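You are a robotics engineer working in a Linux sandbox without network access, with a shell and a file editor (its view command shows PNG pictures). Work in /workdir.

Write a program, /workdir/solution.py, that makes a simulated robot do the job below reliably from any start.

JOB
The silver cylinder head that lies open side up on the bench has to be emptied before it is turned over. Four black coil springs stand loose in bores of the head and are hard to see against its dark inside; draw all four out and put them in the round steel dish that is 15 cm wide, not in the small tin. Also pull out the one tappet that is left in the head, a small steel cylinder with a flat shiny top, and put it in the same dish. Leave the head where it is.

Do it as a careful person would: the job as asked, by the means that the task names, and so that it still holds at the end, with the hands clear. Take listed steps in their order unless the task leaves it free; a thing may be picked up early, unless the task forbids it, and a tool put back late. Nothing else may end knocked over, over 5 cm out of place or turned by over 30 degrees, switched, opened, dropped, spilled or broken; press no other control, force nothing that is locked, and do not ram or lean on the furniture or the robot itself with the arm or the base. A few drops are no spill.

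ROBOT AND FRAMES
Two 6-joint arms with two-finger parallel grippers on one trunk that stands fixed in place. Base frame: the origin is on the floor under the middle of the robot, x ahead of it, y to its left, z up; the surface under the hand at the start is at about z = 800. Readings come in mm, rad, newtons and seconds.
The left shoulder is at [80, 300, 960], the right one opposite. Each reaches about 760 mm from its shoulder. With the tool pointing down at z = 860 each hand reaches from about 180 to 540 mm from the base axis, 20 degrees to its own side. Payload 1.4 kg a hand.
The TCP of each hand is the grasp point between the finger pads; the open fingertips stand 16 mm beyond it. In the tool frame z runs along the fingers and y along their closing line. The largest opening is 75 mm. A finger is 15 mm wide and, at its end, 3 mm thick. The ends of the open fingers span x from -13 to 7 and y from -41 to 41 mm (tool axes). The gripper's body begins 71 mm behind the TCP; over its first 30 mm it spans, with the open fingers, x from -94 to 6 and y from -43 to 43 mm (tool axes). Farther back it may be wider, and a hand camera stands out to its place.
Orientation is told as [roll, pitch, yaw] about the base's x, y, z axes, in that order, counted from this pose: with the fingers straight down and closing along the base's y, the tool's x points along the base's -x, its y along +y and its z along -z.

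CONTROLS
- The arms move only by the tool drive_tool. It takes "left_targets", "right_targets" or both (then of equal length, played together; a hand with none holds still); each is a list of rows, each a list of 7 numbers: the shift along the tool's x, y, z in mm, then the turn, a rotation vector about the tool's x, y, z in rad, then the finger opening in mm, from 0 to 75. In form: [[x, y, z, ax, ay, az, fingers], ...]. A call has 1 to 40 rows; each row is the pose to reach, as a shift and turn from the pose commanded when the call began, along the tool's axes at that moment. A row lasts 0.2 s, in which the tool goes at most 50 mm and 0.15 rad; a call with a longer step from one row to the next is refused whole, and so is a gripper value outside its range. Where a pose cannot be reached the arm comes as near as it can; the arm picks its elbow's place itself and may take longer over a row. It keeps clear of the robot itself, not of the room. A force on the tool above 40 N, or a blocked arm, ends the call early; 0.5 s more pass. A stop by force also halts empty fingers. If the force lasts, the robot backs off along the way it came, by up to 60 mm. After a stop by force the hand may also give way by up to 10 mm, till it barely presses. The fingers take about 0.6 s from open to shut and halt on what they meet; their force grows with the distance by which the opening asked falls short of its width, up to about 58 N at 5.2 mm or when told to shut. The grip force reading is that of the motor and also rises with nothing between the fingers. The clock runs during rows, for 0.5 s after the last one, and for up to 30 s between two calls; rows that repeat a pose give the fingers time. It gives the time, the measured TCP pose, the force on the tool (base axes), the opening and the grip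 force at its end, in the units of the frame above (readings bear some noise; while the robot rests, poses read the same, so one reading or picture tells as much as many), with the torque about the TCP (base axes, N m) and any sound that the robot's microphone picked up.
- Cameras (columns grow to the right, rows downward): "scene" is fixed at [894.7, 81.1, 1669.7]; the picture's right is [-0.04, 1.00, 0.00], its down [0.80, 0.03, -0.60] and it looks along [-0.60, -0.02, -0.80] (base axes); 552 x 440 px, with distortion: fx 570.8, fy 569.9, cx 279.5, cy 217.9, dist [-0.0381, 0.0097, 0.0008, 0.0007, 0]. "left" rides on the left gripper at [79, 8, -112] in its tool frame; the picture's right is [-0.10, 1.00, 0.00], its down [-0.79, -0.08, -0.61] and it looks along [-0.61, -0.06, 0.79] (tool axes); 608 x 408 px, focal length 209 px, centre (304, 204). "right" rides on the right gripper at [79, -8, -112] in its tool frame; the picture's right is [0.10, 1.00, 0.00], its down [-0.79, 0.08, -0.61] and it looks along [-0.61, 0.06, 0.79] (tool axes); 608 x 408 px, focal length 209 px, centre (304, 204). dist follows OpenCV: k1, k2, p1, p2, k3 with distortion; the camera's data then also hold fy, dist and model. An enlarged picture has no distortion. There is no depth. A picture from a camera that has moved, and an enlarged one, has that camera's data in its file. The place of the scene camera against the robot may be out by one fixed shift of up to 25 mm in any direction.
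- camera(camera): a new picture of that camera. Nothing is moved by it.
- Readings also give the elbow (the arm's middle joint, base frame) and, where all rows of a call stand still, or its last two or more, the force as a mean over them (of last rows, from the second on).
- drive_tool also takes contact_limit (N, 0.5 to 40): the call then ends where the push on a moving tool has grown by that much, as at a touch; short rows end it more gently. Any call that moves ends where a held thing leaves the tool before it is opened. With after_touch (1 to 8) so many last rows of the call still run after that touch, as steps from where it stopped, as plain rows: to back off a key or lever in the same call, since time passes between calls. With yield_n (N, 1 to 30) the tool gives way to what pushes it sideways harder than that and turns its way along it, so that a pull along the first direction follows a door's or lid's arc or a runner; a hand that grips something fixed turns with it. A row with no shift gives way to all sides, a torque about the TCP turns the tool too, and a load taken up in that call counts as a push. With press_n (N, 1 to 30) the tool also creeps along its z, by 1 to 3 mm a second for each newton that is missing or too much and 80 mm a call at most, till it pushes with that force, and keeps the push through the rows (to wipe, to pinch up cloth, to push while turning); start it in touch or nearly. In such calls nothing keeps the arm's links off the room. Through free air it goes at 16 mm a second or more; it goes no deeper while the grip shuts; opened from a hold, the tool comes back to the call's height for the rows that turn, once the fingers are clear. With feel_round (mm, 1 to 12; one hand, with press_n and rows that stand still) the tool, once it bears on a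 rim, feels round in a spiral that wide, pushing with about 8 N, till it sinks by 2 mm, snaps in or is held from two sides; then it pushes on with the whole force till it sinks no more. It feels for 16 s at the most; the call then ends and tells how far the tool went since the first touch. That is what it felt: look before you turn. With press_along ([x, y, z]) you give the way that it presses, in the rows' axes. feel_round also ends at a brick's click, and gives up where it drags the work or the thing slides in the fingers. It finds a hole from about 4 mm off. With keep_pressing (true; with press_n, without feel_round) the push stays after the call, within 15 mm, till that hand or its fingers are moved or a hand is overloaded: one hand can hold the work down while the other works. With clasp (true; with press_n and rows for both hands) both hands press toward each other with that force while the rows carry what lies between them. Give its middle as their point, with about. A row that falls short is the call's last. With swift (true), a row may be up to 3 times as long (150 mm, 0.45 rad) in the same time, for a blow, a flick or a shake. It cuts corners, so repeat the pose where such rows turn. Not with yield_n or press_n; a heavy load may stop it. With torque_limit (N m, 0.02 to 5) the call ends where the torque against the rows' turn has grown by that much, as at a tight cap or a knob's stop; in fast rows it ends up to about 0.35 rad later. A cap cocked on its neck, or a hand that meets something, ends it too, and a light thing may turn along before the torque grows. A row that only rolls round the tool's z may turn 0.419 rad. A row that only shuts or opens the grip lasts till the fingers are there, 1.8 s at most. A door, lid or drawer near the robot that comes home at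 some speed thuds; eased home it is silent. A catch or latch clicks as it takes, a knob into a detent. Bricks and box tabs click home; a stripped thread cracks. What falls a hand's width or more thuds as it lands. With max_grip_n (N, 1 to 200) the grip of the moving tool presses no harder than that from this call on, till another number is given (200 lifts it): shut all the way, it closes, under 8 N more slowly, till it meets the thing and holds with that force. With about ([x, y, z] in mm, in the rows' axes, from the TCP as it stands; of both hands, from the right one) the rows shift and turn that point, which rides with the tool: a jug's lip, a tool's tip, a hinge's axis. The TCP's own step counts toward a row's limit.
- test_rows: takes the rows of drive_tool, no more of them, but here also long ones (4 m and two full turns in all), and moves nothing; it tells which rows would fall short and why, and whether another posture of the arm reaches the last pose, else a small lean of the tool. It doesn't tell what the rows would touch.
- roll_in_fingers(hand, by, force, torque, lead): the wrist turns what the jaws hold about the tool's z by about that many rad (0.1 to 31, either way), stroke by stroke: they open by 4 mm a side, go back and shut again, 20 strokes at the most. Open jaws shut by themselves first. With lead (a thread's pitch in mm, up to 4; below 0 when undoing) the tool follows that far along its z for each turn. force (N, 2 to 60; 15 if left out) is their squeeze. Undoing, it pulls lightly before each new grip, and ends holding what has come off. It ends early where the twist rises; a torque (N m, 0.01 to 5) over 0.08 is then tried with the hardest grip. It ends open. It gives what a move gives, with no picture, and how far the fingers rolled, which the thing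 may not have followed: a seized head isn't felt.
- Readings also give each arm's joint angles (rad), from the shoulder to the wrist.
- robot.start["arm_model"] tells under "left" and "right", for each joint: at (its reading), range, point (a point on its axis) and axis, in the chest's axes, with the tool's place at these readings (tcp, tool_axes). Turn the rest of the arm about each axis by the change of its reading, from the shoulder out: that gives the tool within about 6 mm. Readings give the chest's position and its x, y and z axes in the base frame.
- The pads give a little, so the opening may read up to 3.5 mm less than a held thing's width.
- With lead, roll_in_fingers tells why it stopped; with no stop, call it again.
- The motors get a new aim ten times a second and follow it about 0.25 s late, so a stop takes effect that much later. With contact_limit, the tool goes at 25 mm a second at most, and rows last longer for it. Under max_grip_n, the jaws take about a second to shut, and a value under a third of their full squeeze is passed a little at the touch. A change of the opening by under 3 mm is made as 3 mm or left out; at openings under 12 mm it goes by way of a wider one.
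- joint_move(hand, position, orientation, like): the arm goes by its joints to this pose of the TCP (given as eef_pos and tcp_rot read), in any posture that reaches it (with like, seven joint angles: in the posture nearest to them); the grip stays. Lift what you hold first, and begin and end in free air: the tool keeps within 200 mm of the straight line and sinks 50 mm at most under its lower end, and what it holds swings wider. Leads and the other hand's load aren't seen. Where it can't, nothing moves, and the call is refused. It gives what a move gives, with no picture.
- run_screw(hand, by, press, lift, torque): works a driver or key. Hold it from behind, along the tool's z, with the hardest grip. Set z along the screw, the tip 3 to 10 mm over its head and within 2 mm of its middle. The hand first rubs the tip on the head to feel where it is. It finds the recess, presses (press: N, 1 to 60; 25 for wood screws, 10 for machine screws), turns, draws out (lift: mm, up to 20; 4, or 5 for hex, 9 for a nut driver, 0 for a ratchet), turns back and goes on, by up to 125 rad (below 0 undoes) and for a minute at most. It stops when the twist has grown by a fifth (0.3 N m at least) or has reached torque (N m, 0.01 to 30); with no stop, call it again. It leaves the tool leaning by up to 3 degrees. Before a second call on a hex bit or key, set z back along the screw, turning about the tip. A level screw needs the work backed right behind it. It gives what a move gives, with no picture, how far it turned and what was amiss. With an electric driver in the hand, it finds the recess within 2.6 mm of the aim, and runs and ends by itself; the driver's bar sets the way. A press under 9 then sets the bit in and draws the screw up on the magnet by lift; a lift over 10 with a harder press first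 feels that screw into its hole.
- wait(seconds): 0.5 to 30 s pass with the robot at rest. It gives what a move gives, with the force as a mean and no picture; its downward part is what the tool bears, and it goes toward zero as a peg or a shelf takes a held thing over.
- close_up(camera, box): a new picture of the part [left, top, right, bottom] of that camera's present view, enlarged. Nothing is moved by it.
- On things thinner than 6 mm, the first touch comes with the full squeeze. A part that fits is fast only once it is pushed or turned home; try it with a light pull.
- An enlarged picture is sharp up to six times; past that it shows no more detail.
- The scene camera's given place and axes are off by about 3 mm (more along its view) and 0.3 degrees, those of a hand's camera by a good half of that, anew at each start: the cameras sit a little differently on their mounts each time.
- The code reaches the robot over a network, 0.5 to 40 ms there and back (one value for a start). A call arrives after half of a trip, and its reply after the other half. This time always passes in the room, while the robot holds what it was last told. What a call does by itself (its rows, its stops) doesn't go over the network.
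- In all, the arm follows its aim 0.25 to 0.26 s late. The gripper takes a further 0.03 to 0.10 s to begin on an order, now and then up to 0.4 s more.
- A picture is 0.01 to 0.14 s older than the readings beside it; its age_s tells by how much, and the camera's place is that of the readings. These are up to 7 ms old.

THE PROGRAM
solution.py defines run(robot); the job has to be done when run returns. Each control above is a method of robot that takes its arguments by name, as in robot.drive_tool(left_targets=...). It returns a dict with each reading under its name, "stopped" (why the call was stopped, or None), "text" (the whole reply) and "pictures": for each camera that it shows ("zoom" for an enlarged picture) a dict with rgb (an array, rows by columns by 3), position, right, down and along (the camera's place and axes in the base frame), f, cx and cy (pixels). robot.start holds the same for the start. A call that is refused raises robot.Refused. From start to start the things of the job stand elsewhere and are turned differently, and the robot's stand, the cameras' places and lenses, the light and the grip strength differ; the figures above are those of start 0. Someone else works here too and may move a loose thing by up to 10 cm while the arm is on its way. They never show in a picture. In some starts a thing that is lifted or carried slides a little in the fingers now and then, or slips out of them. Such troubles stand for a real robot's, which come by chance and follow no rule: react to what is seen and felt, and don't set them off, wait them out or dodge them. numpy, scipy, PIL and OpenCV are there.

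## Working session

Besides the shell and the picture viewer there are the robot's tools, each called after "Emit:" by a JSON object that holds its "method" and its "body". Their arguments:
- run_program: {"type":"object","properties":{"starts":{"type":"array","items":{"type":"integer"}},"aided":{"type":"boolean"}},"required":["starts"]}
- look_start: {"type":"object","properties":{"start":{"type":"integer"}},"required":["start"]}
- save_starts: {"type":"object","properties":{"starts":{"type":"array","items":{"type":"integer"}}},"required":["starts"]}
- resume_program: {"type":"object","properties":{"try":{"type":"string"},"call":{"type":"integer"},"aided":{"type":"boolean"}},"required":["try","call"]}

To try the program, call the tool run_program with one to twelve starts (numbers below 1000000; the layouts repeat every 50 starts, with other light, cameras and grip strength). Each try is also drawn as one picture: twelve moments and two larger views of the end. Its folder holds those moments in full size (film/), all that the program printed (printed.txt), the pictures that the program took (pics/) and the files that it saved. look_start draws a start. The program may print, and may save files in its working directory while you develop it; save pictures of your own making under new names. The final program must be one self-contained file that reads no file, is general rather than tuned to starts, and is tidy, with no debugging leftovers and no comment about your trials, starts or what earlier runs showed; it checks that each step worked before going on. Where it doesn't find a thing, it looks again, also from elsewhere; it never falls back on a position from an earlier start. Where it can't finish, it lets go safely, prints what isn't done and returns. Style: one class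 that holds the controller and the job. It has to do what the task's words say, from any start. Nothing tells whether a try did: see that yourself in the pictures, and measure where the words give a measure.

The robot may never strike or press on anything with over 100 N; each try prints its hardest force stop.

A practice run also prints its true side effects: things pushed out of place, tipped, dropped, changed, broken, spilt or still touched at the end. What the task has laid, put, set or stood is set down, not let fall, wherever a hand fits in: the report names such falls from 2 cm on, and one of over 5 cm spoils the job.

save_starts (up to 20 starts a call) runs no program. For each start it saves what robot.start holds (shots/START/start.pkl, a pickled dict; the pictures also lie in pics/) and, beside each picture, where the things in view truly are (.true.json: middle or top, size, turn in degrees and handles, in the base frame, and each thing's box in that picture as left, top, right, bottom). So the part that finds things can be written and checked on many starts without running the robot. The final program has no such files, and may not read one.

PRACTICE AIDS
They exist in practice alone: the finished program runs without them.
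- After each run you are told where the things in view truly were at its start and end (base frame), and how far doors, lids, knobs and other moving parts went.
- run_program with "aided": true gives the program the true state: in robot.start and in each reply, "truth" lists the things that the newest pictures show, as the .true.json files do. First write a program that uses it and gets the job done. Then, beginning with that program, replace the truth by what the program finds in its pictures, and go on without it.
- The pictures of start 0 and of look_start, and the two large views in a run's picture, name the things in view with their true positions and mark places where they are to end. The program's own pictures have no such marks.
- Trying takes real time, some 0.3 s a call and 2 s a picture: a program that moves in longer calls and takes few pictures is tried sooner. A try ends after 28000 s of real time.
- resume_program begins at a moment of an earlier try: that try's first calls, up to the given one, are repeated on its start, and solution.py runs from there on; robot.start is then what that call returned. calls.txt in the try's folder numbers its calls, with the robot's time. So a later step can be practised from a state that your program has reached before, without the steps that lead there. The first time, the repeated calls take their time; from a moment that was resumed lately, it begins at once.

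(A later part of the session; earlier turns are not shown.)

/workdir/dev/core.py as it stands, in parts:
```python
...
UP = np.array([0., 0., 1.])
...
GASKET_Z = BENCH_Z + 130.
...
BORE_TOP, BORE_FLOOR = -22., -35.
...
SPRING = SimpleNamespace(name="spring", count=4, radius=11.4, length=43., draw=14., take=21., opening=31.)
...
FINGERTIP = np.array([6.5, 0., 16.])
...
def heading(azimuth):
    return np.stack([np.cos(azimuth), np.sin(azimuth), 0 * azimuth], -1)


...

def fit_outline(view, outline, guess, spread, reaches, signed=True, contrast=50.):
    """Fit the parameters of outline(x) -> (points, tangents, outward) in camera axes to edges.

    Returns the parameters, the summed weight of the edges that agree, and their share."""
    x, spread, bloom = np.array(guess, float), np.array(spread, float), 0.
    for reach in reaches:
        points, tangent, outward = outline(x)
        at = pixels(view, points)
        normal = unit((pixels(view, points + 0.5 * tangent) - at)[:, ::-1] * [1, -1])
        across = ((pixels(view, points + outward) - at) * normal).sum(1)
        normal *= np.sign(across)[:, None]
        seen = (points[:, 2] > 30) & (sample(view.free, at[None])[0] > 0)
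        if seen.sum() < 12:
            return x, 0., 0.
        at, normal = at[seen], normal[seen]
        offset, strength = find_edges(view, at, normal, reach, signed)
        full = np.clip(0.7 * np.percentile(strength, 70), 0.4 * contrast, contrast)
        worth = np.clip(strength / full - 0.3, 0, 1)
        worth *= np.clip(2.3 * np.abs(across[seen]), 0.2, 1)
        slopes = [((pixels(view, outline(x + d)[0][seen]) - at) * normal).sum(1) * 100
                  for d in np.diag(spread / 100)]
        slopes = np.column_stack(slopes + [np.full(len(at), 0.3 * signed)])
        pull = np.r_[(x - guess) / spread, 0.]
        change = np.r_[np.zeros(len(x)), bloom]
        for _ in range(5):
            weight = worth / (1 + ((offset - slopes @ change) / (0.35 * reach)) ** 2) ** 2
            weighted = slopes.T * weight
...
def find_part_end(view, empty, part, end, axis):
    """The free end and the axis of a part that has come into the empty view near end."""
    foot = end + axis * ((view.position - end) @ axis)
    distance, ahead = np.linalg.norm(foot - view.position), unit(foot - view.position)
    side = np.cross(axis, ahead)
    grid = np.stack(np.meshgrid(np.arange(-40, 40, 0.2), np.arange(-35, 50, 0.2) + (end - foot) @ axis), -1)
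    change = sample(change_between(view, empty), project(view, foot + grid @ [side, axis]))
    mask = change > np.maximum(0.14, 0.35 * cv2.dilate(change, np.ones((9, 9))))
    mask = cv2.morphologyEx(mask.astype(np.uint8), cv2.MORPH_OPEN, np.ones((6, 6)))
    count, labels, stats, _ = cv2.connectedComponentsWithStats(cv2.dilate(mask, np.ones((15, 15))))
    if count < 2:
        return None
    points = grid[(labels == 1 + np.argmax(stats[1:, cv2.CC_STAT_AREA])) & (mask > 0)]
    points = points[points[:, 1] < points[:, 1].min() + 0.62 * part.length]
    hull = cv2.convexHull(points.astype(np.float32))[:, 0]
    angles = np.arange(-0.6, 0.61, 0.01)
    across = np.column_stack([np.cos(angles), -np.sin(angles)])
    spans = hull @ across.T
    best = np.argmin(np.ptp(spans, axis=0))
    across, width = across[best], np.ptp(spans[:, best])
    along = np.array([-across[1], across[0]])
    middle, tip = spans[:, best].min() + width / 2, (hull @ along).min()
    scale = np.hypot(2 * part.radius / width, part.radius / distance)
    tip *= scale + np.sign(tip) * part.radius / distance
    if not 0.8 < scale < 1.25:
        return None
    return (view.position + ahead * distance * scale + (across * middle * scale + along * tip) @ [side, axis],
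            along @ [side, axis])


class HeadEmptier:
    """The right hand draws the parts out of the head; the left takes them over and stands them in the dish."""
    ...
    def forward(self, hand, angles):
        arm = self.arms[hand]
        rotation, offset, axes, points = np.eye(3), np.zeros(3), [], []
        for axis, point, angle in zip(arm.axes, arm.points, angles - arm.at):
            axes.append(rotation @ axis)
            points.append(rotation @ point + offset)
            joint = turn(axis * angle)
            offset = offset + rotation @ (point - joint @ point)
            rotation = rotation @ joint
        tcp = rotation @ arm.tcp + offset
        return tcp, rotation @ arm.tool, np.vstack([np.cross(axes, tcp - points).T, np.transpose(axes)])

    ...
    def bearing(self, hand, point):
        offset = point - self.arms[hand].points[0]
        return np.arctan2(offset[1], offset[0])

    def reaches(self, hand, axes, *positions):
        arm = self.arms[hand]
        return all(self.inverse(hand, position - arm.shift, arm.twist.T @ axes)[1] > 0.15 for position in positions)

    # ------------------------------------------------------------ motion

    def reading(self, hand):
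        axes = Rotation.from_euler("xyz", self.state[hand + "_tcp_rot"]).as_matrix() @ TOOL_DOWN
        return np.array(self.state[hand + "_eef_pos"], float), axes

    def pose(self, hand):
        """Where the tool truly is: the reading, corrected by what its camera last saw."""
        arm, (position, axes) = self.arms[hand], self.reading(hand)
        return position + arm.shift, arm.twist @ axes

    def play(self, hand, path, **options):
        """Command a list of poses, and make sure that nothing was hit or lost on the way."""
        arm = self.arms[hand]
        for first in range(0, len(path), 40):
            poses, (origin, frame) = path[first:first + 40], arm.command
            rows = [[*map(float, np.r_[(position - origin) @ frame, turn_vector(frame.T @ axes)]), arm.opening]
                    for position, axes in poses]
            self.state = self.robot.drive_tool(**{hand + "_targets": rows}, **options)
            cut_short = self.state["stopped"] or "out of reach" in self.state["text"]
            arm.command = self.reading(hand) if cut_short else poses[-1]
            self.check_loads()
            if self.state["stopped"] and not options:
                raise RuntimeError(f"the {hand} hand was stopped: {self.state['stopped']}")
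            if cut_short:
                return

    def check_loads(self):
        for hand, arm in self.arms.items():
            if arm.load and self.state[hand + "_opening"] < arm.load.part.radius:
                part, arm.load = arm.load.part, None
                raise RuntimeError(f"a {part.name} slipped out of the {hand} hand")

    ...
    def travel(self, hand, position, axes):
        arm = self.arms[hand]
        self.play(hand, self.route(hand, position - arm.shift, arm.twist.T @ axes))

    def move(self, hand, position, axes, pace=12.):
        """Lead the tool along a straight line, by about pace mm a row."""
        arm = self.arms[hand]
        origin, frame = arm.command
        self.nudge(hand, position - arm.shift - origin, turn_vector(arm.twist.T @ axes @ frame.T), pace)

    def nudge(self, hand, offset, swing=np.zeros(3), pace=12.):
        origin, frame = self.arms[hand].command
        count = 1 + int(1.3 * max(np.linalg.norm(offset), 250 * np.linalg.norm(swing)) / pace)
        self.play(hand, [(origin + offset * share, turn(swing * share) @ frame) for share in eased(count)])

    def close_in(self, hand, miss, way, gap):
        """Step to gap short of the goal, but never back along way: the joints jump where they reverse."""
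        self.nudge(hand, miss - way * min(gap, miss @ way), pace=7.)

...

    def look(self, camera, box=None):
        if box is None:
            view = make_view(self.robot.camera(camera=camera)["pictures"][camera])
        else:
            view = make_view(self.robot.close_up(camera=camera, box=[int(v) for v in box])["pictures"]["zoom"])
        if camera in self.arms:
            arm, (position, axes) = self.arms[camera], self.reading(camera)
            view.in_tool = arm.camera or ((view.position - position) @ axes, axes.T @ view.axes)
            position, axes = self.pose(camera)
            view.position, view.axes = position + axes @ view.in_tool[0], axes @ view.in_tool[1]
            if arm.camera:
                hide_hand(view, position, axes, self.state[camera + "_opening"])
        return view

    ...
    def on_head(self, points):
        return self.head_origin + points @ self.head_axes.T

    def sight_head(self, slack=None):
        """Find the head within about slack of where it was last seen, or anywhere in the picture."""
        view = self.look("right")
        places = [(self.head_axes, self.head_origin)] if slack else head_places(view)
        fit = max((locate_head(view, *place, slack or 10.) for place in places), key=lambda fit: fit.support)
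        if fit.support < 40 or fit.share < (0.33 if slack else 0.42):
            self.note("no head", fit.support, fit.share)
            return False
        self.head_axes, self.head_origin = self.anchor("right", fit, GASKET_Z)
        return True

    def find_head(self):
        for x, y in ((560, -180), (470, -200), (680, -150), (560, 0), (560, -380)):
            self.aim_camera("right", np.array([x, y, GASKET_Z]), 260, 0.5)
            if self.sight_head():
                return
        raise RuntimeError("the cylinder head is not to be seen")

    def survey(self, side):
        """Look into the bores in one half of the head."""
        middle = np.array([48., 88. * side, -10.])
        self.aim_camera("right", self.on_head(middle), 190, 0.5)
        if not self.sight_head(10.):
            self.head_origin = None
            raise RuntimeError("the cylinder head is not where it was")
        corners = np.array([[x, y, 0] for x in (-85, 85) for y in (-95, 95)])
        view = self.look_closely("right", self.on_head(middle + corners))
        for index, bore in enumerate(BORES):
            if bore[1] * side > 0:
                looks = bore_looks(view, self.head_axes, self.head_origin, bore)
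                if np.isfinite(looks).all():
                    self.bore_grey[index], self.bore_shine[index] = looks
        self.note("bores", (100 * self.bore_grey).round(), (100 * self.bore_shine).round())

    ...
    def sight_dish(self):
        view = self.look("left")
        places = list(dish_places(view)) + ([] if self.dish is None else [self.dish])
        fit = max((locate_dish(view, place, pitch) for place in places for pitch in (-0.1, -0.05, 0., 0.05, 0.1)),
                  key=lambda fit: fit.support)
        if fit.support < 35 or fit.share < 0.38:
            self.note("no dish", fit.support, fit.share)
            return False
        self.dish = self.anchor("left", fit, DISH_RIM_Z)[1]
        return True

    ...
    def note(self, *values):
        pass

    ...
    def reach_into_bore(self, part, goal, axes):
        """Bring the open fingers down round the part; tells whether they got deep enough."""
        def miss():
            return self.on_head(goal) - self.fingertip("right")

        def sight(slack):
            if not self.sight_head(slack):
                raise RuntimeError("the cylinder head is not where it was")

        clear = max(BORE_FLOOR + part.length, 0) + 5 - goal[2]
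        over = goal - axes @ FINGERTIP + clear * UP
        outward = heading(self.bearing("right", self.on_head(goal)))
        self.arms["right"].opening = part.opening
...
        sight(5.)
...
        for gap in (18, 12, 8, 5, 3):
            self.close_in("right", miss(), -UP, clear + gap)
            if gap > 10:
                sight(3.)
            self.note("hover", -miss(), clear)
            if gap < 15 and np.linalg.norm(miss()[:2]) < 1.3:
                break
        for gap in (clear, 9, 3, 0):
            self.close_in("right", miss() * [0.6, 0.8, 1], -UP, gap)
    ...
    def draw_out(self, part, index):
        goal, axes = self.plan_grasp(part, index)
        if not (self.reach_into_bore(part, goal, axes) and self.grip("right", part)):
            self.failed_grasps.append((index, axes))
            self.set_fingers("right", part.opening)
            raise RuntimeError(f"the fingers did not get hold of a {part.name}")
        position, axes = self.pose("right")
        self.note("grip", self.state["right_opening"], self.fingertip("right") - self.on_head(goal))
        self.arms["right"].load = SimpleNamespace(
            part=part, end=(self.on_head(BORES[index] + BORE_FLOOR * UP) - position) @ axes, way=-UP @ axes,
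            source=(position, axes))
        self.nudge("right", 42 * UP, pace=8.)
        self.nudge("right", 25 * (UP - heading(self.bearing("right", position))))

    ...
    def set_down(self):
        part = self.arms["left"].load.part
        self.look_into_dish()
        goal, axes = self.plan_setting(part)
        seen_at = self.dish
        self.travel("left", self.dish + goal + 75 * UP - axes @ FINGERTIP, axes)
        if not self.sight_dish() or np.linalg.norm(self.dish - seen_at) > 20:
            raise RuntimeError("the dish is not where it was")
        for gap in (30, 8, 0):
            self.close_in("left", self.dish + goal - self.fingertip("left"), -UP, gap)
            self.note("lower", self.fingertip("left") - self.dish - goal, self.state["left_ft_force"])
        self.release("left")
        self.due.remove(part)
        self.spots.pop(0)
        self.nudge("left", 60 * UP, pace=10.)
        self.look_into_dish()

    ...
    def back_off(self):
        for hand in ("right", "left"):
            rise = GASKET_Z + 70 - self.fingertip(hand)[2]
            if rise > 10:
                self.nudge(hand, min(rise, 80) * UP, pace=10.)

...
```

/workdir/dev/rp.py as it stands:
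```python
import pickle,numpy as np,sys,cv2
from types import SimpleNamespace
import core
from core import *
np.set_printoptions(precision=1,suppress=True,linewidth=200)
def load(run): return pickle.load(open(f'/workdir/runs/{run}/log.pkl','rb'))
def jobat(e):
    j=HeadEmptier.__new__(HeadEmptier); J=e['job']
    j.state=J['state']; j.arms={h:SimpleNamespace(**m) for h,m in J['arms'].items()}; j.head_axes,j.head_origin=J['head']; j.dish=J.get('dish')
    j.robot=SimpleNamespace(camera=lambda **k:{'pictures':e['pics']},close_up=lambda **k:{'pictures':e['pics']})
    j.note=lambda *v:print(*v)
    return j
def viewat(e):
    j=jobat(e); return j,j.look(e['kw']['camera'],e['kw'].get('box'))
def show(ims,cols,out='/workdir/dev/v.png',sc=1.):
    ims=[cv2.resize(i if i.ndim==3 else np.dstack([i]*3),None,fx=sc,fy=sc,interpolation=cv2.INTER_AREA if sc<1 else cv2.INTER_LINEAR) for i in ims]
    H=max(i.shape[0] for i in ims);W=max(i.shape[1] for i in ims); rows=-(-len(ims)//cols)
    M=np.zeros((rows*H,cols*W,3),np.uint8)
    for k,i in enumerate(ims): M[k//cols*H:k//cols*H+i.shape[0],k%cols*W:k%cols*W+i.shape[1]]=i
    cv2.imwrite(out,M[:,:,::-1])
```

```bash
cd /workdir/dev; python3 - <<'E'
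import glob,re,numpy as np
for f in sorted(glob.glob('../runs/01[45]_*/notes.txt')):
    L=open(f).read().split('\n'); out=[]
    for i,l in enumerate(L):
        if ' offer ' in l and ' offer ' not in L[i-1] and 'None' not in l:
            v=[float(x) for x in re.findall(r'-?\d+\.?\d*',l.split(' ',3)[3])]; out.append('%3.0f %3.0f %3.0f'%(v[6]+24.6,v[7]+17.2,v[8]))
    print(f[8:19],' |'.join(out))
E
python3 - <<'E'
s=open('/workdir/dev/core.py').read()
s=s.replace('signed=True, contrast=50.):','signed=True, contrast=50.):').replace('''        full = np.clip(0.7 * np.percentile(strength, 70), 0.4 * contrast, contrast)
        worth = np.clip(strength / full - 0.3, 0, 1)
''','''        worth = np.clip(strength / contrast - 0.3, 0, 1)
''')
s=s.replace('np.arange(-40, 40, 0.2), np.arange(-35, 50, 0.2)','np.arange(-62, 62, 0.2), np.arange(-45, 55, 0.2)').replace('0.8 < scale < 1.25','0.75 < scale < 1.33')
s=s.replace('''    def sight_head(self, slack=None):''','''    def sight_head(self, slack, least_share):''').replace('fit.share < (0.33 if slack else 0.42)','fit.share < least_share')
s=s.replace('if self.sight_head():','if self.sight_head(None, 0.28):').replace('self.sight_head(10.)','self.sight_head(10., 0.36)').replace('if not self.sight_head(slack):','if not self.sight_head(slack, 0.22):').replace('fit.support < 40 or','fit.support < 35 or')
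s=s.replace('''    def look(self, camera, box=None):
''','''    def settle(self, hand):
        """Wait until the arm has come to rest, so that a picture and the readings agree."""
        for _ in range(5):
            before = self.state[hand + "_joint angles"]
            self.state = self.robot.wait(seconds=0.5)
            self.note("settle", 1000 * np.abs(np.subtract(self.state[hand + "_joint angles"], before)).max())
            if np.abs(np.subtract(self.state[hand + "_joint angles"], before)).max() < 0.004:
                break
        self.check_loads()

    def look(self, camera, box=None):
        if camera in self.arms:
            self.settle(self.moved_last)
''')
s=s.replace('''        arm = self.arms[hand]
        for first in range(0, len(path), 40):''','''        arm, self.moved_last = self.arms[hand], hand
        for first in range(0, len(path), 40):''')
s=s.replace('''    # ------------------------------------------------------------ motion
''','''    def within_reach(self, hand, position, axes):
        """The position, drawn back toward the shoulder as far as it takes to reach it."""
        nearer = (position - back * heading(self.bearing(hand, position)) for back in range(0, 120, 4))
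        return next((place for place in nearer if self.reaches(hand, axes, place)), position)

    # ------------------------------------------------------------ motion
''')
s=s.replace('''        self.travel("right", self.on_head(over + 50 * UP) - 15 * outward, self.head_axes @ axes)
        sight(5.)
        self.move("right", self.on_head(over + 30 * UP) - 3 * outward, self.head_axes @ axes)
''','''        self.travel("right", *above(50, 15))
        sight(5.)
        self.move("right", *above(30, 3))
''').replace('''        clear = max(BORE_FLOOR + part.length, 0) + 5 - goal[2]
        over = goal - axes @ FINGERTIP + clear * UP
        outward = heading(self.bearing("right", self.on_head(goal)))
''','''        def above(height, back):
            position, tool = self.on_head(goal - axes @ FINGERTIP) + (clear + height) * UP, self.head_axes @ axes
            return self.within_reach("right", position - back * heading(self.bearing("right", position)), tool), tool

        clear = max(BORE_FLOOR + part.length, 0) + 5 - goal[2]
''')
s=s.replace('''        self.nudge("right", 25 * (UP - heading(self.bearing("right", position))))''','''        self.rise("right", 28.)''')
s=s.replace('''    def close_in(self''','''    def rise(self, hand, height):
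        position, axes = self.pose(hand)
        self.nudge(hand, self.within_reach(hand, position + height * UP, axes) - position, pace=10.)

    def close_in(self''')
s=s.replace('''                self.nudge(hand, min(rise, 80) * UP, pace=10.)''','''                self.nudge(hand, min(rise, 35) * UP, pace=10.)
                self.rise(hand, max(rise - 35, 0))''').replace('rise = GASKET_Z + 70 -','rise = GASKET_Z + 50 -')
s=s.replace('''f"the {hand} hand was stopped: {self.state['stopped']}"''','''self.state["stopped"]''')
s=s.replace('''self.travel("left", self.dish + goal + 75 * UP - axes @ FINGERTIP, axes)''','''self.travel("left", self.within_reach("left", self.dish + goal + 75 * UP - axes @ FINGERTIP, axes), axes)''')
open('/workdir/dev/core.py','w').write(s)
E
python3 - <<'E'
import sys; sys.path.insert(0,'/workdir/dev')
from rp import *
L={e['n']:e for e in load('015_start58')}
HeadEmptier.settle=lambda *a:0; HeadEmptier.moved_last=0
P=[L[n] for n in range(119,135) if L[n]['pics']]
j,empty=viewat(P[0])
for e in P[1:4]:
    j,v=viewat(e); held=j.arms['right'].load; p,A=j.pose('right')
    f=find_part_end(v,empty,SPRING,p+A@held.end,-A@held.way); print(f and (f[0]-p)@A-held.end)
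E
sed -i 's/^    j.note=lambda \*v:print(\*v)/    j.note=lambda *v:print(*v); j.settle=lambda *a:0; j.moved_last=0/' rp.py
```

```text
014_start52 -12   5  14 |-11   1  16 |-11   2  18 |-10  -1  18 |-16  19  12
014_start56  -7   3   3
014_start66  -6  -5   2 | -6  -4   1 | -6  -4   2 | -6  -5   2 | -7  14 -11
014_start71  -8   0   4 | -9  -7   8 | -9  -5   6 | -6  -7   7 | -9   4  11
014_start73   1 -13 -15 |  3 -14 -14 |  1 -17 -13 |  0 -15 -13 |  2  -7 -13
014_start78 -12  -0 -12 |-12  -8  -9 |-12  -4 -10 |-10  -6  -9 |-14   4 -20
015_start50  -0 -10 -14 |  0  -8 -17 |  0 -10 -15 | -1 -10 -16 | -0   6 -26
015_start51  -4   4   3 | -5   5   1 | -3   1   1 | -4   4   0
015_start53  -8   2 -12 | -6  -3 -12 | -6   0 -11 | -4  -2 -10 | -3   2 -10
015_start54  -6   5  15 | -5   0  17 | -5   1  19 | -6  -0  18 | -9  16  12
015_start55 -13   6  10 |-14  -2  13 |-14  -2  14 |-14  -0  13 |-21  11  22
015_start56  -7   1   5 | -5  -0   4 | -5  -6   8 | -2  -1   4 | -5   4  -3
015_start57  -8   5  -7 | -8   4  -4 | -2   0  -3 | -6  -0  -5 | -5   5  -1
015_start58 -14  13  31 |-18  18  32
015_start62  -2  -4  16 | -3  -8  17 | -2  -7  17 | -3  -9  16 | -5   3  10
015_start63  -1  -1 -22 | -1  -8 -18 | -1  -5 -17 | -1  -6 -17 | -3   5 -17
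015_start65  -3  -4 -11 | -4  -5  -9 | -2  -4  -8 | -2  -5  -8 | -1   1 -10
015_start68  -6   3  14 | -6   4  12 | -6   3  15 | -6   4  14 | -8  14   8
[-33.6  -2.3  11.5]
[-34.4  -0.4  10. ]
[-34.7  -0.6   9.5]
```

```bash
cd /workdir; ls; ls dev runs; wc -l dev/core.py; cat dev/mk.sh dev/exp.py dev/wrap.py
```

```text
__pycache__
dev
pics
runs
shots
solution.py
start0
dev:
ba.pkl
ba.py
chk.py
circ.py
clr.py
clr2.py
core.py
core_v1.py
db.py
err.pkl
exp.py
exp2.py
fing.py
ho.py
hs.py
hs2.py
jq.py
lay.py
lib0.py
m0.png
m1.png
m2.png
m3.png
meas.py
mk.sh
mont.py
rect.py
rep.py
rp.py
seq.py
summ.py
t1.py
t1.txt
tb.py
td.py
td2.py
tg.py
tg2.py
th.py
track.py
ts.py
v.png
v2.png
wrap.py

runs:
003_start0
003_start14
003_start3
004_start0
005_start1
005_start10
005_start12
005_start21
005_start22
005_start23
005_start26
005_start9
006_start11
006_start14
006_start3
006_start6
006_start9
007_start0
007_start13
007_start26
007_start5
008_start0
008_start6
008_start9
009_start0
009_start6
010_start0
010_start9
011_start0
011_start16
011_start23
011_start6
012_start1
012_start11
012_start16
012_start2
012_start3
012_start6
013_start56
013_start59
013_start60
013_start61
013_start64
013_start66
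013_start67
013_start72
013_start73
013_start78
014_start52
014_start56
014_start66
014_start71
014_start73
014_start78
015_start50
015_start51
015_start53
015_start54
015_start55
015_start56
015_start57
015_start58
015_start62
015_start63
015_start65
015_start68
925 dev/core.py
cd /workdir; cat dev/core.py dev/wrap.py ${1:-dev/exp.py} > solution.py; python3 -m py_compile solution.py
def run(robot): dev_run(robot, lambda j: j.run())


# ---- development wrapper
import pickle, traceback
class Spy:
    def __init__(s, robot):
        s.robot = robot; s.start = robot.start; s.Refused = robot.Refused; s.log = []; s.n = 0; s.lines = []
    def __getattr__(s, name):
        def call(**kw):
            r = getattr(s.robot, name)(**kw); s.n += 1
            pics = r.get('pictures') or {}
            keep = {}
            for c, p in pics.items():
                if name in ('camera', 'close_up'):
                    keep[c] = {k: v for k, v in p.items()}
            s.log.append(dict(n=s.n, call=name, kw=kw, reply={k: v for k, v in r.items() if k != 'pictures'}, pics=keep))
            if r.get('stopped'): s.lines.append(f'{s.n} STOP {r["stopped"]}')
            for l in r['text'].split('\n'):
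                if l and not l.startswith(('left_', 'right_', 'chest', 't:', 'taken', 'left joints allow', 'right joints allow')) and name != 'close_up': s.lines.append(f'{s.n} TEXT {l[:200]}')
            return r
        return call
def fmt(v):
    if isinstance(v, (np.ndarray, list, tuple)):
        try: return np.array2string(np.asarray(v, float), precision=2 if np.abs(np.asarray(v, float)).max() < 2 else 1, suppress_small=True, max_line_width=200)
        except Exception: return str(v)
    return f'{v:.2f}' if isinstance(v, (float, np.floating)) else str(v)
def dev_run(robot, body):
    spy = Spy(robot); job = HeadEmptier(spy); spy.views = []
    job.note = lambda *v: spy.lines.append(f'{spy.n} t={job.state["t"]} ' + ' '.join(map(fmt, v)))
    look = job.look
    def logged(*a, **k):
        v = look(*a, **k)
        spy.log[-1]['job'] = dict(arms={h: dict(vars(m)) for h, m in job.arms.items()}, state={k: x for k, x in job.state.items() if k != 'pictures'}, head=(job.head_axes, job.head_origin), dish=job.dish)
        return v
    job.look = logged
    try: body(job)
    except Exception: spy.lines.append(traceback.format_exc()); print(traceback.format_exc()[-600:])
    finally:
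        open('notes.txt', 'w').write('\n'.join(spy.lines) + '\n'); pickle.dump(spy.log, open('log.pkl', 'wb'))
def true_things(job, name):
    return [np.array(t['centre']) for t in job.robot.start['truth'] if name in t['name'] and 'centre' in t]
```

```bash
cd /workdir; sed -n 1,420p dev/core.py
```

```text
from types import SimpleNamespace

import cv2
import numpy as np
from scipy.spatial.distance import cdist
from scipy.spatial.transform import Rotation

UP = np.array([0., 0., 1.])
TOOL_DOWN = np.diag([-1., 1., -1.])
BENCH_Z = 800.
PLAN_STEP = 3.
PLAN = np.stack(np.meshgrid(np.arange(250, 950, PLAN_STEP), np.arange(-650, 650, PLAN_STEP), [0.], indexing="ij"),
                -1)[:, :, 0]

# The head's own frame: z = 0 is its gasket face, y runs along the first row of bores.
GASKET_Z = BENCH_Z + 130.
SADDLES = (-175.1, -87.55, 0., 87.55, 177.1)
ROWS = (0., 97.6)
SCALLOP = ((-33.2, 6), (-33.2, 21), (-37.8, 38), (-37.8, 49.5), (-33.2, 66), (-33.2, 81.5))
BORES = [np.array([x, y + d, 0.]) for x in ROWS for y in SADDLES[:4] for d in (26.3, 61.3)]
BORE_TOP, BORE_FLOOR = -22., -35.
# draw and take: how far the right and the left fingers reach over their ends of the part.
SPRING = SimpleNamespace(name="spring", count=4, radius=11.4, length=43., draw=14., take=21., opening=31.)
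TAPPET = SimpleNamespace(name="tappet", count=1, radius=13.9, length=24., draw=9., take=15., opening=34.)
FINGERTIP = np.array([6.5, 0., 16.])

DISH_RADIUS, DISH_FLOOR_RADIUS, DISH_RIM_Z, DISH_DEPTH = 74., 62., BENCH_Z + 42., 28.5
# Where the parts are stood in the dish, in their order: away from the shoulder and across.
SPOTS = ((31., -21.), (31., 21.), (-2., -37.), (-2., 37.), (-22., 0.))

# Parts pass from hand to hand end to end, with the fingers crossed and the left camera facing the ceiling.
MEETING = np.array([490., 15., 1180.])
PASS_WAY = np.array([np.cos(1.7), np.sin(1.7), 0.])
LEFT_LEAN = np.cos(0.85) * np.cross(PASS_WAY, UP) + np.sin(0.85) * UP
RIGHT_LEAN = np.cross(PASS_WAY, LEFT_LEAN)
TAKE_TILT = 0.7


def unit(v):
    return v / (np.linalg.norm(v, axis=-1, keepdims=True) + 1e-12)


def turn(vector):
    return cv2.Rodrigues(np.asarray(vector, float))[0]


def turn_vector(matrix):
    return Rotation.from_matrix(matrix).as_rotvec()


def eased(count):
    shares = np.arange(1, count + 1) / count
    return shares - 0.3 * np.sin(2 * np.pi * shares) / (2 * np.pi)


def heading(azimuth):
    return np.stack([np.cos(azimuth), np.sin(azimuth), 0 * azimuth], -1)


def attitude(azimuth, tilt):
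    """Tool axes with a level closing line and the fingers leaning out from straight down."""
    return turn(azimuth * UP) @ turn([0., -tilt, 0.]) @ TOOL_DOWN


def holding(way, lean, tilt):
    """Tool axes that point a part along way, if it was gripped with that tilt."""
    return np.column_stack([-lean, np.cross(lean, way), way]) @ turn([0., -tilt, 0.])


# ---------------------------------------------------------------- pictures

def make_view(picture):
    axes = np.array([picture["right"], picture["down"], picture["along"]]).T
    rgb = np.asarray(picture["rgb"])
    grey = cv2.GaussianBlur(rgb.astype(np.float32).mean(2), (0, 0), 0.5)
    free = np.zeros(grey.shape, np.uint8)
    free[2:-2, 2:-2] = 1
    return SimpleNamespace(rgb=rgb, grey=grey, free=free, f=picture["f"],
                           centre=np.array([picture["cx"], picture["cy"]]) - 0.5,
                           size=np.array(grey.shape[::-1]),
                           position=np.array(picture["position"], float),
                           axes=Rotation.from_matrix(axes).as_matrix())


def pixels(view, in_camera):
    return in_camera[..., :2] / np.maximum(in_camera[..., 2:], 1.) * view.f + view.centre


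def project(view, points):
    return pixels(view, (points - view.position) @ view.axes)


def sample(image, at, border=0.):
    flat = np.ascontiguousarray(at.reshape(-1, at.shape[-2], 2), np.float32)
    values = cv2.remap(image, flat, None, cv2.INTER_LINEAR, borderValue=border)
    return values.reshape(at.shape[:-1] + image.shape[2:])


def hand_hulls(opening):
    """Corner points of the two fingers and of the gripper's body, in tool axes."""
    finger = np.array([[6.5, 0, 16], [-6, 0, 16], [6.5, 3, 16], [-6, 3, 16], [6.5, 0, -60],
                       [6.5, 25, -55], [-70, 25, -55], [-70, 0, -60]]) + [0, opening / 2, 0]
    body = np.array([[x, y, z] for x in (-94, 8) for y in (-62, 62) for z in (-56, -80)], float)
    return finger, finger * [1, -1, 1], body


def hide_hand(view, position, axes, opening, margin=0.04):
    for hull in hand_hulls(opening):
        at = np.clip(project(view, position + hull @ axes.T), -5000, 5000)
        outline = cv2.convexHull(at.astype(np.int32))
        cv2.fillConvexPoly(view.free, outline, 0)
        cv2.polylines(view.free, [outline], True, 0, max(1, int(view.f * margin)))


def find_edges(view, at, normal, reach, signed):
    """Offset and strength of the best edge along each normal; signed: bright to dark only."""
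    steps = np.arange(-reach - 1, reach + 1.01, 0.25)
    line = at[:, None] + normal[:, None] * steps[:, None]
    if signed:
        profile = sample(view.grey, line)
        step = profile[:, :-8] - profile[:, 8:]
    else:
        profile = sample(view.rgb, line).astype(np.float32)
        step = np.abs(profile[:, :-8] - profile[:, 8:]).mean(2)
    steps, row = steps[4:-4], np.arange(len(at))
    best = np.clip(np.argmax(step * (1 - 0.4 * (steps / reach) ** 2), 1), 1, len(steps) - 2)
    for _ in range(2):
        climb = 1 * (step[row, best + 1] > step[row, best]) - (step[row, best - 1] > step[row, best])
        best = np.clip(best + climb, 1, len(steps) - 2)
    before, peak, after = (step[row, best + k] for k in (-1, 0, 1))
    shift = np.clip((before - after) / np.minimum(2 * (before - 2 * peak + after), -1e-3), -1, 1)
    return steps[best] + 0.25 * shift, peak


def fit_outline(view, outline, guess, spread, reaches, signed=True, contrast=50.):
    """Fit the parameters of outline(x) -> (points, tangents, outward) in camera axes to edges.

    Returns the parameters, the summed weight of the edges that agree, and their share."""
    x, spread, bloom = np.array(guess, float), np.array(spread, float), 0.
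    for reach in reaches:
        points, tangent, outward = outline(x)
        at = pixels(view, points)
        normal = unit((pixels(view, points + 0.5 * tangent) - at)[:, ::-1] * [1, -1])
        across = ((pixels(view, points + outward) - at) * normal).sum(1)
        normal *= np.sign(across)[:, None]
        seen = (points[:, 2] > 30) & (sample(view.free, at[None])[0] > 0)
        if seen.sum() < 12:
            return x, 0., 0.
        at, normal = at[seen], normal[seen]
        offset, strength = find_edges(view, at, normal, reach, signed)
        worth = np.clip(strength / contrast - 0.3, 0, 1)
        worth *= np.clip(2.3 * np.abs(across[seen]), 0.2, 1)
        slopes = [((pixels(view, outline(x + d)[0][seen]) - at) * normal).sum(1) * 100
                  for d in np.diag(spread / 100)]
        slopes = np.column_stack(slopes + [np.full(len(at), 0.3 * signed)])
        pull = np.r_[(x - guess) / spread, 0.]
        change = np.r_[np.zeros(len(x)), bloom]
        for _ in range(5):
            weight = worth / (1 + ((offset - slopes @ change) / (0.35 * reach)) ** 2) ** 2
            weighted = slopes.T * weight
            change = np.linalg.solve(weighted @ slopes + np.eye(len(pull)), weighted @ offset - pull)
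        x, bloom = x + change[:-1] * spread, change[-1]
    return x, weight.sum(), weight.mean()


def seen_from(view, axes, origin):
    return view.axes.T @ axes, view.axes.T @ (origin - view.position)


def fit_pose(view, edges, axes, origin, spread, reaches, **options):
    """Refine a thing's pose in camera axes by its edges; spread: turns of the camera, shifts of the thing."""
    points, tangent, outward = (part @ axes.T for part in edges)

    def outline(x):
        turned = turn(x[:3]).T
        return (points + origin + axes @ x[3:]) @ turned, tangent @ turned, outward @ turned

    x, support, share = fit_outline(view, outline, np.zeros(6), spread, reaches, **options)
    return SimpleNamespace(axes=turn(x[:3]) @ axes, origin=turn(x[:3]) @ (origin + axes @ x[3:]),
                           support=support, share=share)


def from_above(view, image, height, border):
    """The image spread out over the plan of the bench, as if all of it lay at one height."""
    return sample(image, project(view, PLAN + height * UP), border)


# ---------------------------------------------------------------- the head

def head_edges():
    """Points on the edges of the bright gasket face and saddles, with the way to the dark side."""
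    edges = []

    def line(start, end, dark, spacing):
        start, end = np.array(start, float), np.array(end, float)
        count = max(1, int(np.linalg.norm(end - start) / spacing))
        edges.extend((start + (end - start) * (k + 0.5) / count, dark) for k in range(count))

    def hole(x, y):
        for angle in np.arange(8) * np.pi / 4:
            out = np.array([np.cos(angle), np.sin(angle)])
            edges.append(([x, y] + 3.1 * out, -out))

    for y in SADDLES:
        for row in ROWS:
            for side in (-1, 1):
                hole(row + side * 18.85, y)
                line((row + side * 24.5, y - 6), (row + side * 24.5, y + 6), (side, 0), 3)
                for face in (-1, 1):
                    line((row + side * 14, y + face * 6.8), (row + side * 24, y + face * 6.8), (0, face), 3)
    for y in SADDLES[1:4] + (187.1,):
        hole(-42, y)
        hole(149.4, y)
    for y in SADDLES[:4]:
        for (x0, y0), (x1, y1) in zip(SCALLOP, SCALLOP[1:]):
            line((x0, y + y0), (x1, y + y1), unit(np.array([y1 - y0, x0 - x1])), 6)
        line((141.65, y + 6), (141.65, y + 81), (-1, 0), 7)
    line((-25, 189.2), (135, 189.2), (0, -1), 7)
    line((20, -184.9), (78, -184.9), (0, 1), 7)
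    points, dark = (np.pad(np.array(column, float), ((0, 0), (0, 1))) for column in zip(*edges))
    return points, np.cross(UP, dark), dark


def head_patches():
    """Points of the head's top that are bright (weight above 0) or dark (below 0)."""
    rim = [(x, y) for x in (-38.5, 146) for y in np.arange(-180, 190, 9)]
    rim += [(x, y) for y in (-190, 194) for x in np.arange(-30, 141, 9)]
    posts = [(row + x, y + d) for y in SADDLES for row in ROWS for x in (-22, -15, 15, 22) for d in (-4, 4)]
    dark = [(x, y + d) for y in SADDLES[:4] for d in np.arange(18, 72, 10.5)
            for x in (-25, -12, 22, 35, 48, 61, 74, 122, 132)]
    dark += [(x, y) for y in SADDLES for x in (36, 48, 60)]
    weights = np.repeat([1., 1.2, -1.], [len(rim), len(posts), len(dark)])
    return np.pad(np.array(rim + posts + dark, float), ((0, 0), (0, 1))), weights


def head_posts():
    """Upright posts (x, y, top, radius) that stand for the head's rim, saddles and plug tubes."""
    rim = [(x, y, 0, 6.5) for y in np.arange(-190, 196, 4)
           for x in (np.interp(y % SADDLES[3], *np.transpose(SCALLOP)[::-1]) - 6.5, 148.2)]
    rim += [(x, y, 0, 6.5) for y in (-191.4, 195.7) for x in np.arange(-38, 148, 4)]
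    saddles = [(row + x, y + d, -np.sqrt(max(12.5 ** 2 - (abs(x) + 3) ** 2, 0)), 3)
               for row in ROWS for y in SADDLES for x in np.linspace(-21.5, 21.5, 15) for d in (-3.8, 3.8)]
    return np.array(rim + saddles + [(48.4, y, 0, 14.7) for y in (-131, -43.7, 43.7, 131)])


HEAD_EDGES, HEAD_PATCHES, HEAD_POSTS = head_edges(), head_patches(), head_posts()


def whiteness(view):
    least = view.rgb.min(2).astype(np.float32)
    white = np.clip((least - 45) / max(0.7 * np.percentile(least, 98) - 45, 20), 0, 1).astype(np.float32)
    white[view.free == 0] = 0.3
    return white


def head_guesses(view, axes, origin, spread):
    """The most head-like poses (in camera axes) round a prior one, by a narrowing random search."""
    points, weights = HEAD_PATCHES
    in_camera = points @ axes.T + origin
    at = pixels(view, in_camera)
    near = (in_camera[:, 2] > 30) & (at > -40).all(1) & (at < view.size + 40).all(1)
    points, weights = points[near].astype(np.float32), weights[near]
    if min((weights > 0).sum(), (weights < 0).sum()) < 20:
        return []
    weights = weights / np.where(weights > 0, weights[weights > 0].sum(), -weights[weights < 0].sum())
    white, random = whiteness(view), np.random.default_rng(0)
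    changes = random.normal(size=(6000, 6)) * spread
    for blur, scatter, keep in ((4, .35, 150), (2.5, .2, 100), (1.5, .1, 60), (1, .05, 40), (1, 0, 8)):
        turns = Rotation.from_rotvec(changes[:, :3]).as_matrix()
        all_axes = turns @ axes
        origins = np.einsum("nij,nj->ni", turns, origin + changes[:, 3:] @ axes.T)
        at = pixels(view, points @ all_axes.transpose(0, 2, 1).astype(np.float32)
                    + origins[:, None].astype(np.float32))
        score = sample(cv2.GaussianBlur(white, (0, 0), blur), at, 0.3) @ weights
        best = np.argsort(0.002 * ((changes / spread) ** 2).sum(1) - score)[:keep]
        children = np.repeat(changes[best], 3000 // keep, 0)
        changes = np.vstack([changes[best], children + random.normal(size=children.shape) * spread * scatter])
    return list(zip(all_axes[best], origins[best]))


def locate_head(view, axes, origin, slack):
    """The head's pose in camera axes, if it is within about slack of a pose in the base frame."""
    prior, spread = seen_from(view, axes, origin), [0.1] * 3 + [15] * 3
    guesses = [prior] + head_guesses(view, *prior, np.repeat([slack / 200, slack], 3))
    best = max((fit_pose(view, HEAD_EDGES, *guess, spread, (7, 5, 3.5, 2.5, 2, 2)) for guess in guesses),
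               key=lambda fit: fit.support)
    return fit_pose(view, HEAD_EDGES, best.axes, best.origin, spread, (2.5, 2, 2, 1.5, 1.5))


def head_places(view):
    """The likeliest poses of the head anywhere on the bench."""
    points, weights = HEAD_PATCHES
    white = cv2.GaussianBlur(from_above(view, whiteness(view), GASKET_Z, 0.3) - 0.3, (0, 0), 1.5)
    places = []
    for yaw in np.arange(72) * np.pi / 36:
        axes, kernel = turn(yaw * UP), np.zeros((181, 181), np.float32)
        cells = 90 + np.round(points @ axes.T / PLAN_STEP).astype(int)
        np.add.at(kernel, (cells[:, 0], cells[:, 1]), weights)
        score = cv2.filter2D(white, -1, kernel, borderType=cv2.BORDER_CONSTANT)
        places.append((score.max(), axes, PLAN.reshape(-1, 3)[score.argmax()] + GASKET_Z * UP))
    return [place[1:] for place in sorted(places, key=lambda place: -place[0])[:6]]


def bore_looks(view, axes, origin, bore):
    """How grey a bore's mouth is and how bright the place of a tappet's top, against the gasket face."""
    def colours(points):
        return sample(view.rgb.astype(np.float32), project(view, origin + points[None] @ axes.T), (np.nan,) * 3)[0]

    points, weights = HEAD_PATCHES
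    face = np.nanmedian(colours(points[weights > 0]), 0)
    rings = [radius * heading(np.arange(2 * radius) * np.pi / radius) + bore for radius in (3, 6, 9, 12)]
    mouth = colours(np.vstack(rings) + BORE_TOP * UP) / face
    top = colours(np.vstack(rings[:3]) + (BORE_FLOOR + TAPPET.length) * UP) / face
    return np.percentile(mouth @ [-1, 0, 2], 70), np.percentile(top[:, 0], 25)


# ---------------------------------------------------------------- the dish

def dish_edges(camera):
    """The rim, and as much of the floor's edge as shows from a camera at this offset from the rim's middle."""
    out = heading(np.arange(90) * np.pi / 45)
    floor = DISH_FLOOR_RADIUS * out - DISH_DEPTH * UP
    sight = floor + (camera - floor) * DISH_DEPTH / (camera[2] + DISH_DEPTH)
    shown = np.linalg.norm(sight, axis=1) < DISH_RADIUS - 2
    outward = np.vstack([out, out[shown]])
    return np.vstack([DISH_RADIUS * out, floor[shown]]), np.cross(UP, outward), outward


def locate_dish(view, middle, pitch):
    """The dish's pose in camera axes, if it shows at middle to a camera that is off by about that pitch."""
    ray = middle - view.position
    lean = turn(pitch * unit(np.cross(ray, UP)))
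    offset = lean @ ray * ray[2] / (lean @ ray)[2]
    reach = max(8 * view.f / np.linalg.norm(offset), 3)
    axes = (lean @ view.axes).T
    return fit_pose(view, dish_edges(-offset), axes, axes @ offset, [0.03] * 3 + [15, 15, 3],
                    np.geomspace(reach, 2, 7), signed=False, contrast=20.)


def dish_places(view):
    """The likeliest places for the rim's middle anywhere on the bench."""
    grey = np.where(view.free > 0, np.log(view.grey + 20), np.nan).astype(np.float32)
    along_x, along_y = np.gradient(from_above(view, grey, DISH_RIM_Z, np.nan))
    slope = np.nan_to_num(along_x + 1j * along_y)
    doubled = slope ** 2 / (np.abs(slope) ** 2 + 0.06 ** 2)
    offset = PLAN_STEP * (np.arange(-30, 31)[:, None] + 1j * np.arange(-30, 31))
    ring = np.exp(2j * np.angle(offset) - ((np.abs(offset) - DISH_RADIUS + 3) / 8) ** 2)
    score = sum(cv2.filter2D(part(doubled), -1, part(ring), borderType=cv2.BORDER_CONSTANT)
                for part in (np.real, np.imag))
    peaks = np.flatnonzero(score == cv2.dilate(score, np.ones((9, 9))))
    return PLAN.reshape(-1, 3)[peaks[np.argsort(-score.flat[peaks])[:5]]] + DISH_RIM_Z * UP


# ---------------------------------------------------------------- the fingers and what they hold

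def finger_points(opening):
    """Points on both faces of both fingers, in tool axes."""
    z = np.arange(16, -31, -2.)
    back = np.interp(z, [-30, -18, -6, 6, 14, 16], [-45.5, -35.8, -26.2, -15.9, -6.5, -4.5])
    thickness = np.interp(z, [-28, -20, -8, 4, 16], [14.8, 11.5, 7, 5, 3])
    return np.vstack([np.column_stack([x, side * (opening / 2 + face), z])
                      for x in np.linspace(back, 6.5, 6) for side in (-1, 1) for face in (0 * z, thickness)])


def clearance(points, posts):
    """How far the points stay from the posts when they are lowered to their places."""
    gaps = cdist(points[:, :2], posts[:, :2]) - posts[:, 3]
    return np.maximum(gaps, points[:, 2:] - posts[:, 2]).min(initial=np.inf)


def finger_outline(opening):
    """The outline of the fingers' ends as their own camera sees it, with the way into the fingers."""
    outer = np.array([[6.5, 3.0, 15], [6.5, 3.9, 10], [6.5, 5.0, 4], [6.5, 6.0, -2], [6.5, 7.0, -8],
                      [6.5, 8.9, -14], [6.5, 11.5, -20], [6.5, 14.8, -28]])
    end = np.array([[6.5, 0.4, 16], [6.5, 2.2, 16]])
    tip = np.array([[5.5, -0.1, 16], [-3.5, -0.1, 16]])
    inner = np.array([[-6.5, 0, 14], [-15.9, 0.3, 6], [-26.2, 0.8, -6], [-35.8, 1.3, -18], [-45.5, 1.8, -30]])
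    parts = []
    for corners, inward, count in ((outer, (0, -1, 0), 4), (end, (0, 0, -1), 3),
                                   (tip, (0, 1, 0), 6), (inner, (0, 1, 0), 6)):
        for a, b in zip(corners, corners[1:]):
            parts += [(a + (b - a) * (k + 0.5) / count + [0, opening / 2, 0], unit(b - a), inward)
                      for k in range(count)]
    one = np.array(parts, float)
    return np.vstack([one, one * [1, -1, 1]]).transpose(1, 0, 2)


def change_between(view, empty):
    """How much each pixel differs from the empty view, allowing for exposure and a slight drift."""
    now, before = (np.log(cv2.GaussianBlur(v.rgb.astype(np.float32), (0, 0), 1.) + 20) for v in (view, empty))
    now -= np.median(now - before, axis=(0, 1))
    drift = np.ones((5, 5))
    return np.maximum(now - cv2.dilate(before, drift), cv2.erode(before, drift) - now).max(2)


def find_part_end(view, empty, part, end, axis):
    """The free end and the axis of a part that has come into the empty view near end."""
    foot = end + axis * ((view.position - end) @ axis)
    distance, ahead = np.linalg.norm(foot - view.position), unit(foot - view.position)
    side = np.cross(axis, ahead)
    grid = np.stack(np.meshgrid(np.arange(-62, 62, 0.2), np.arange(-45, 55, 0.2) + (end - foot) @ axis), -1)
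    change = sample(change_between(view, empty), project(view, foot + grid @ [side, axis]))
    mask = change > np.maximum(0.14, 0.35 * cv2.dilate(change, np.ones((9, 9))))
    mask = cv2.morphologyEx(mask.astype(np.uint8), cv2.MORPH_OPEN, np.ones((6, 6)))
    count, labels, stats, _ = cv2.connectedComponentsWithStats(cv2.dilate(mask, np.ones((15, 15))))
    if count < 2:
        return None
    points = grid[(labels == 1 + np.argmax(stats[1:, cv2.CC_STAT_AREA])) & (mask > 0)]
    points = points[points[:, 1] < points[:, 1].min() + 0.62 * part.length]
    hull = cv2.convexHull(points.astype(np.float32))[:, 0]
    angles = np.arange(-0.6, 0.61, 0.01)
    across = np.column_stack([np.cos(angles), -np.sin(angles)])
    spans = hull @ across.T
    best = np.argmin(np.ptp(spans, axis=0))
    across, width = across[best], np.ptp(spans[:, best])
    along = np.array([-across[1], across[0]])
    middle, tip = spans[:, best].min() + width / 2, (hull @ along).min()
    scale = np.hypot(2 * part.radius / width, part.radius / distance)
    tip *= scale + np.sign(tip) * part.radius / distance
    if not 0.75 < scale < 1.33:
```

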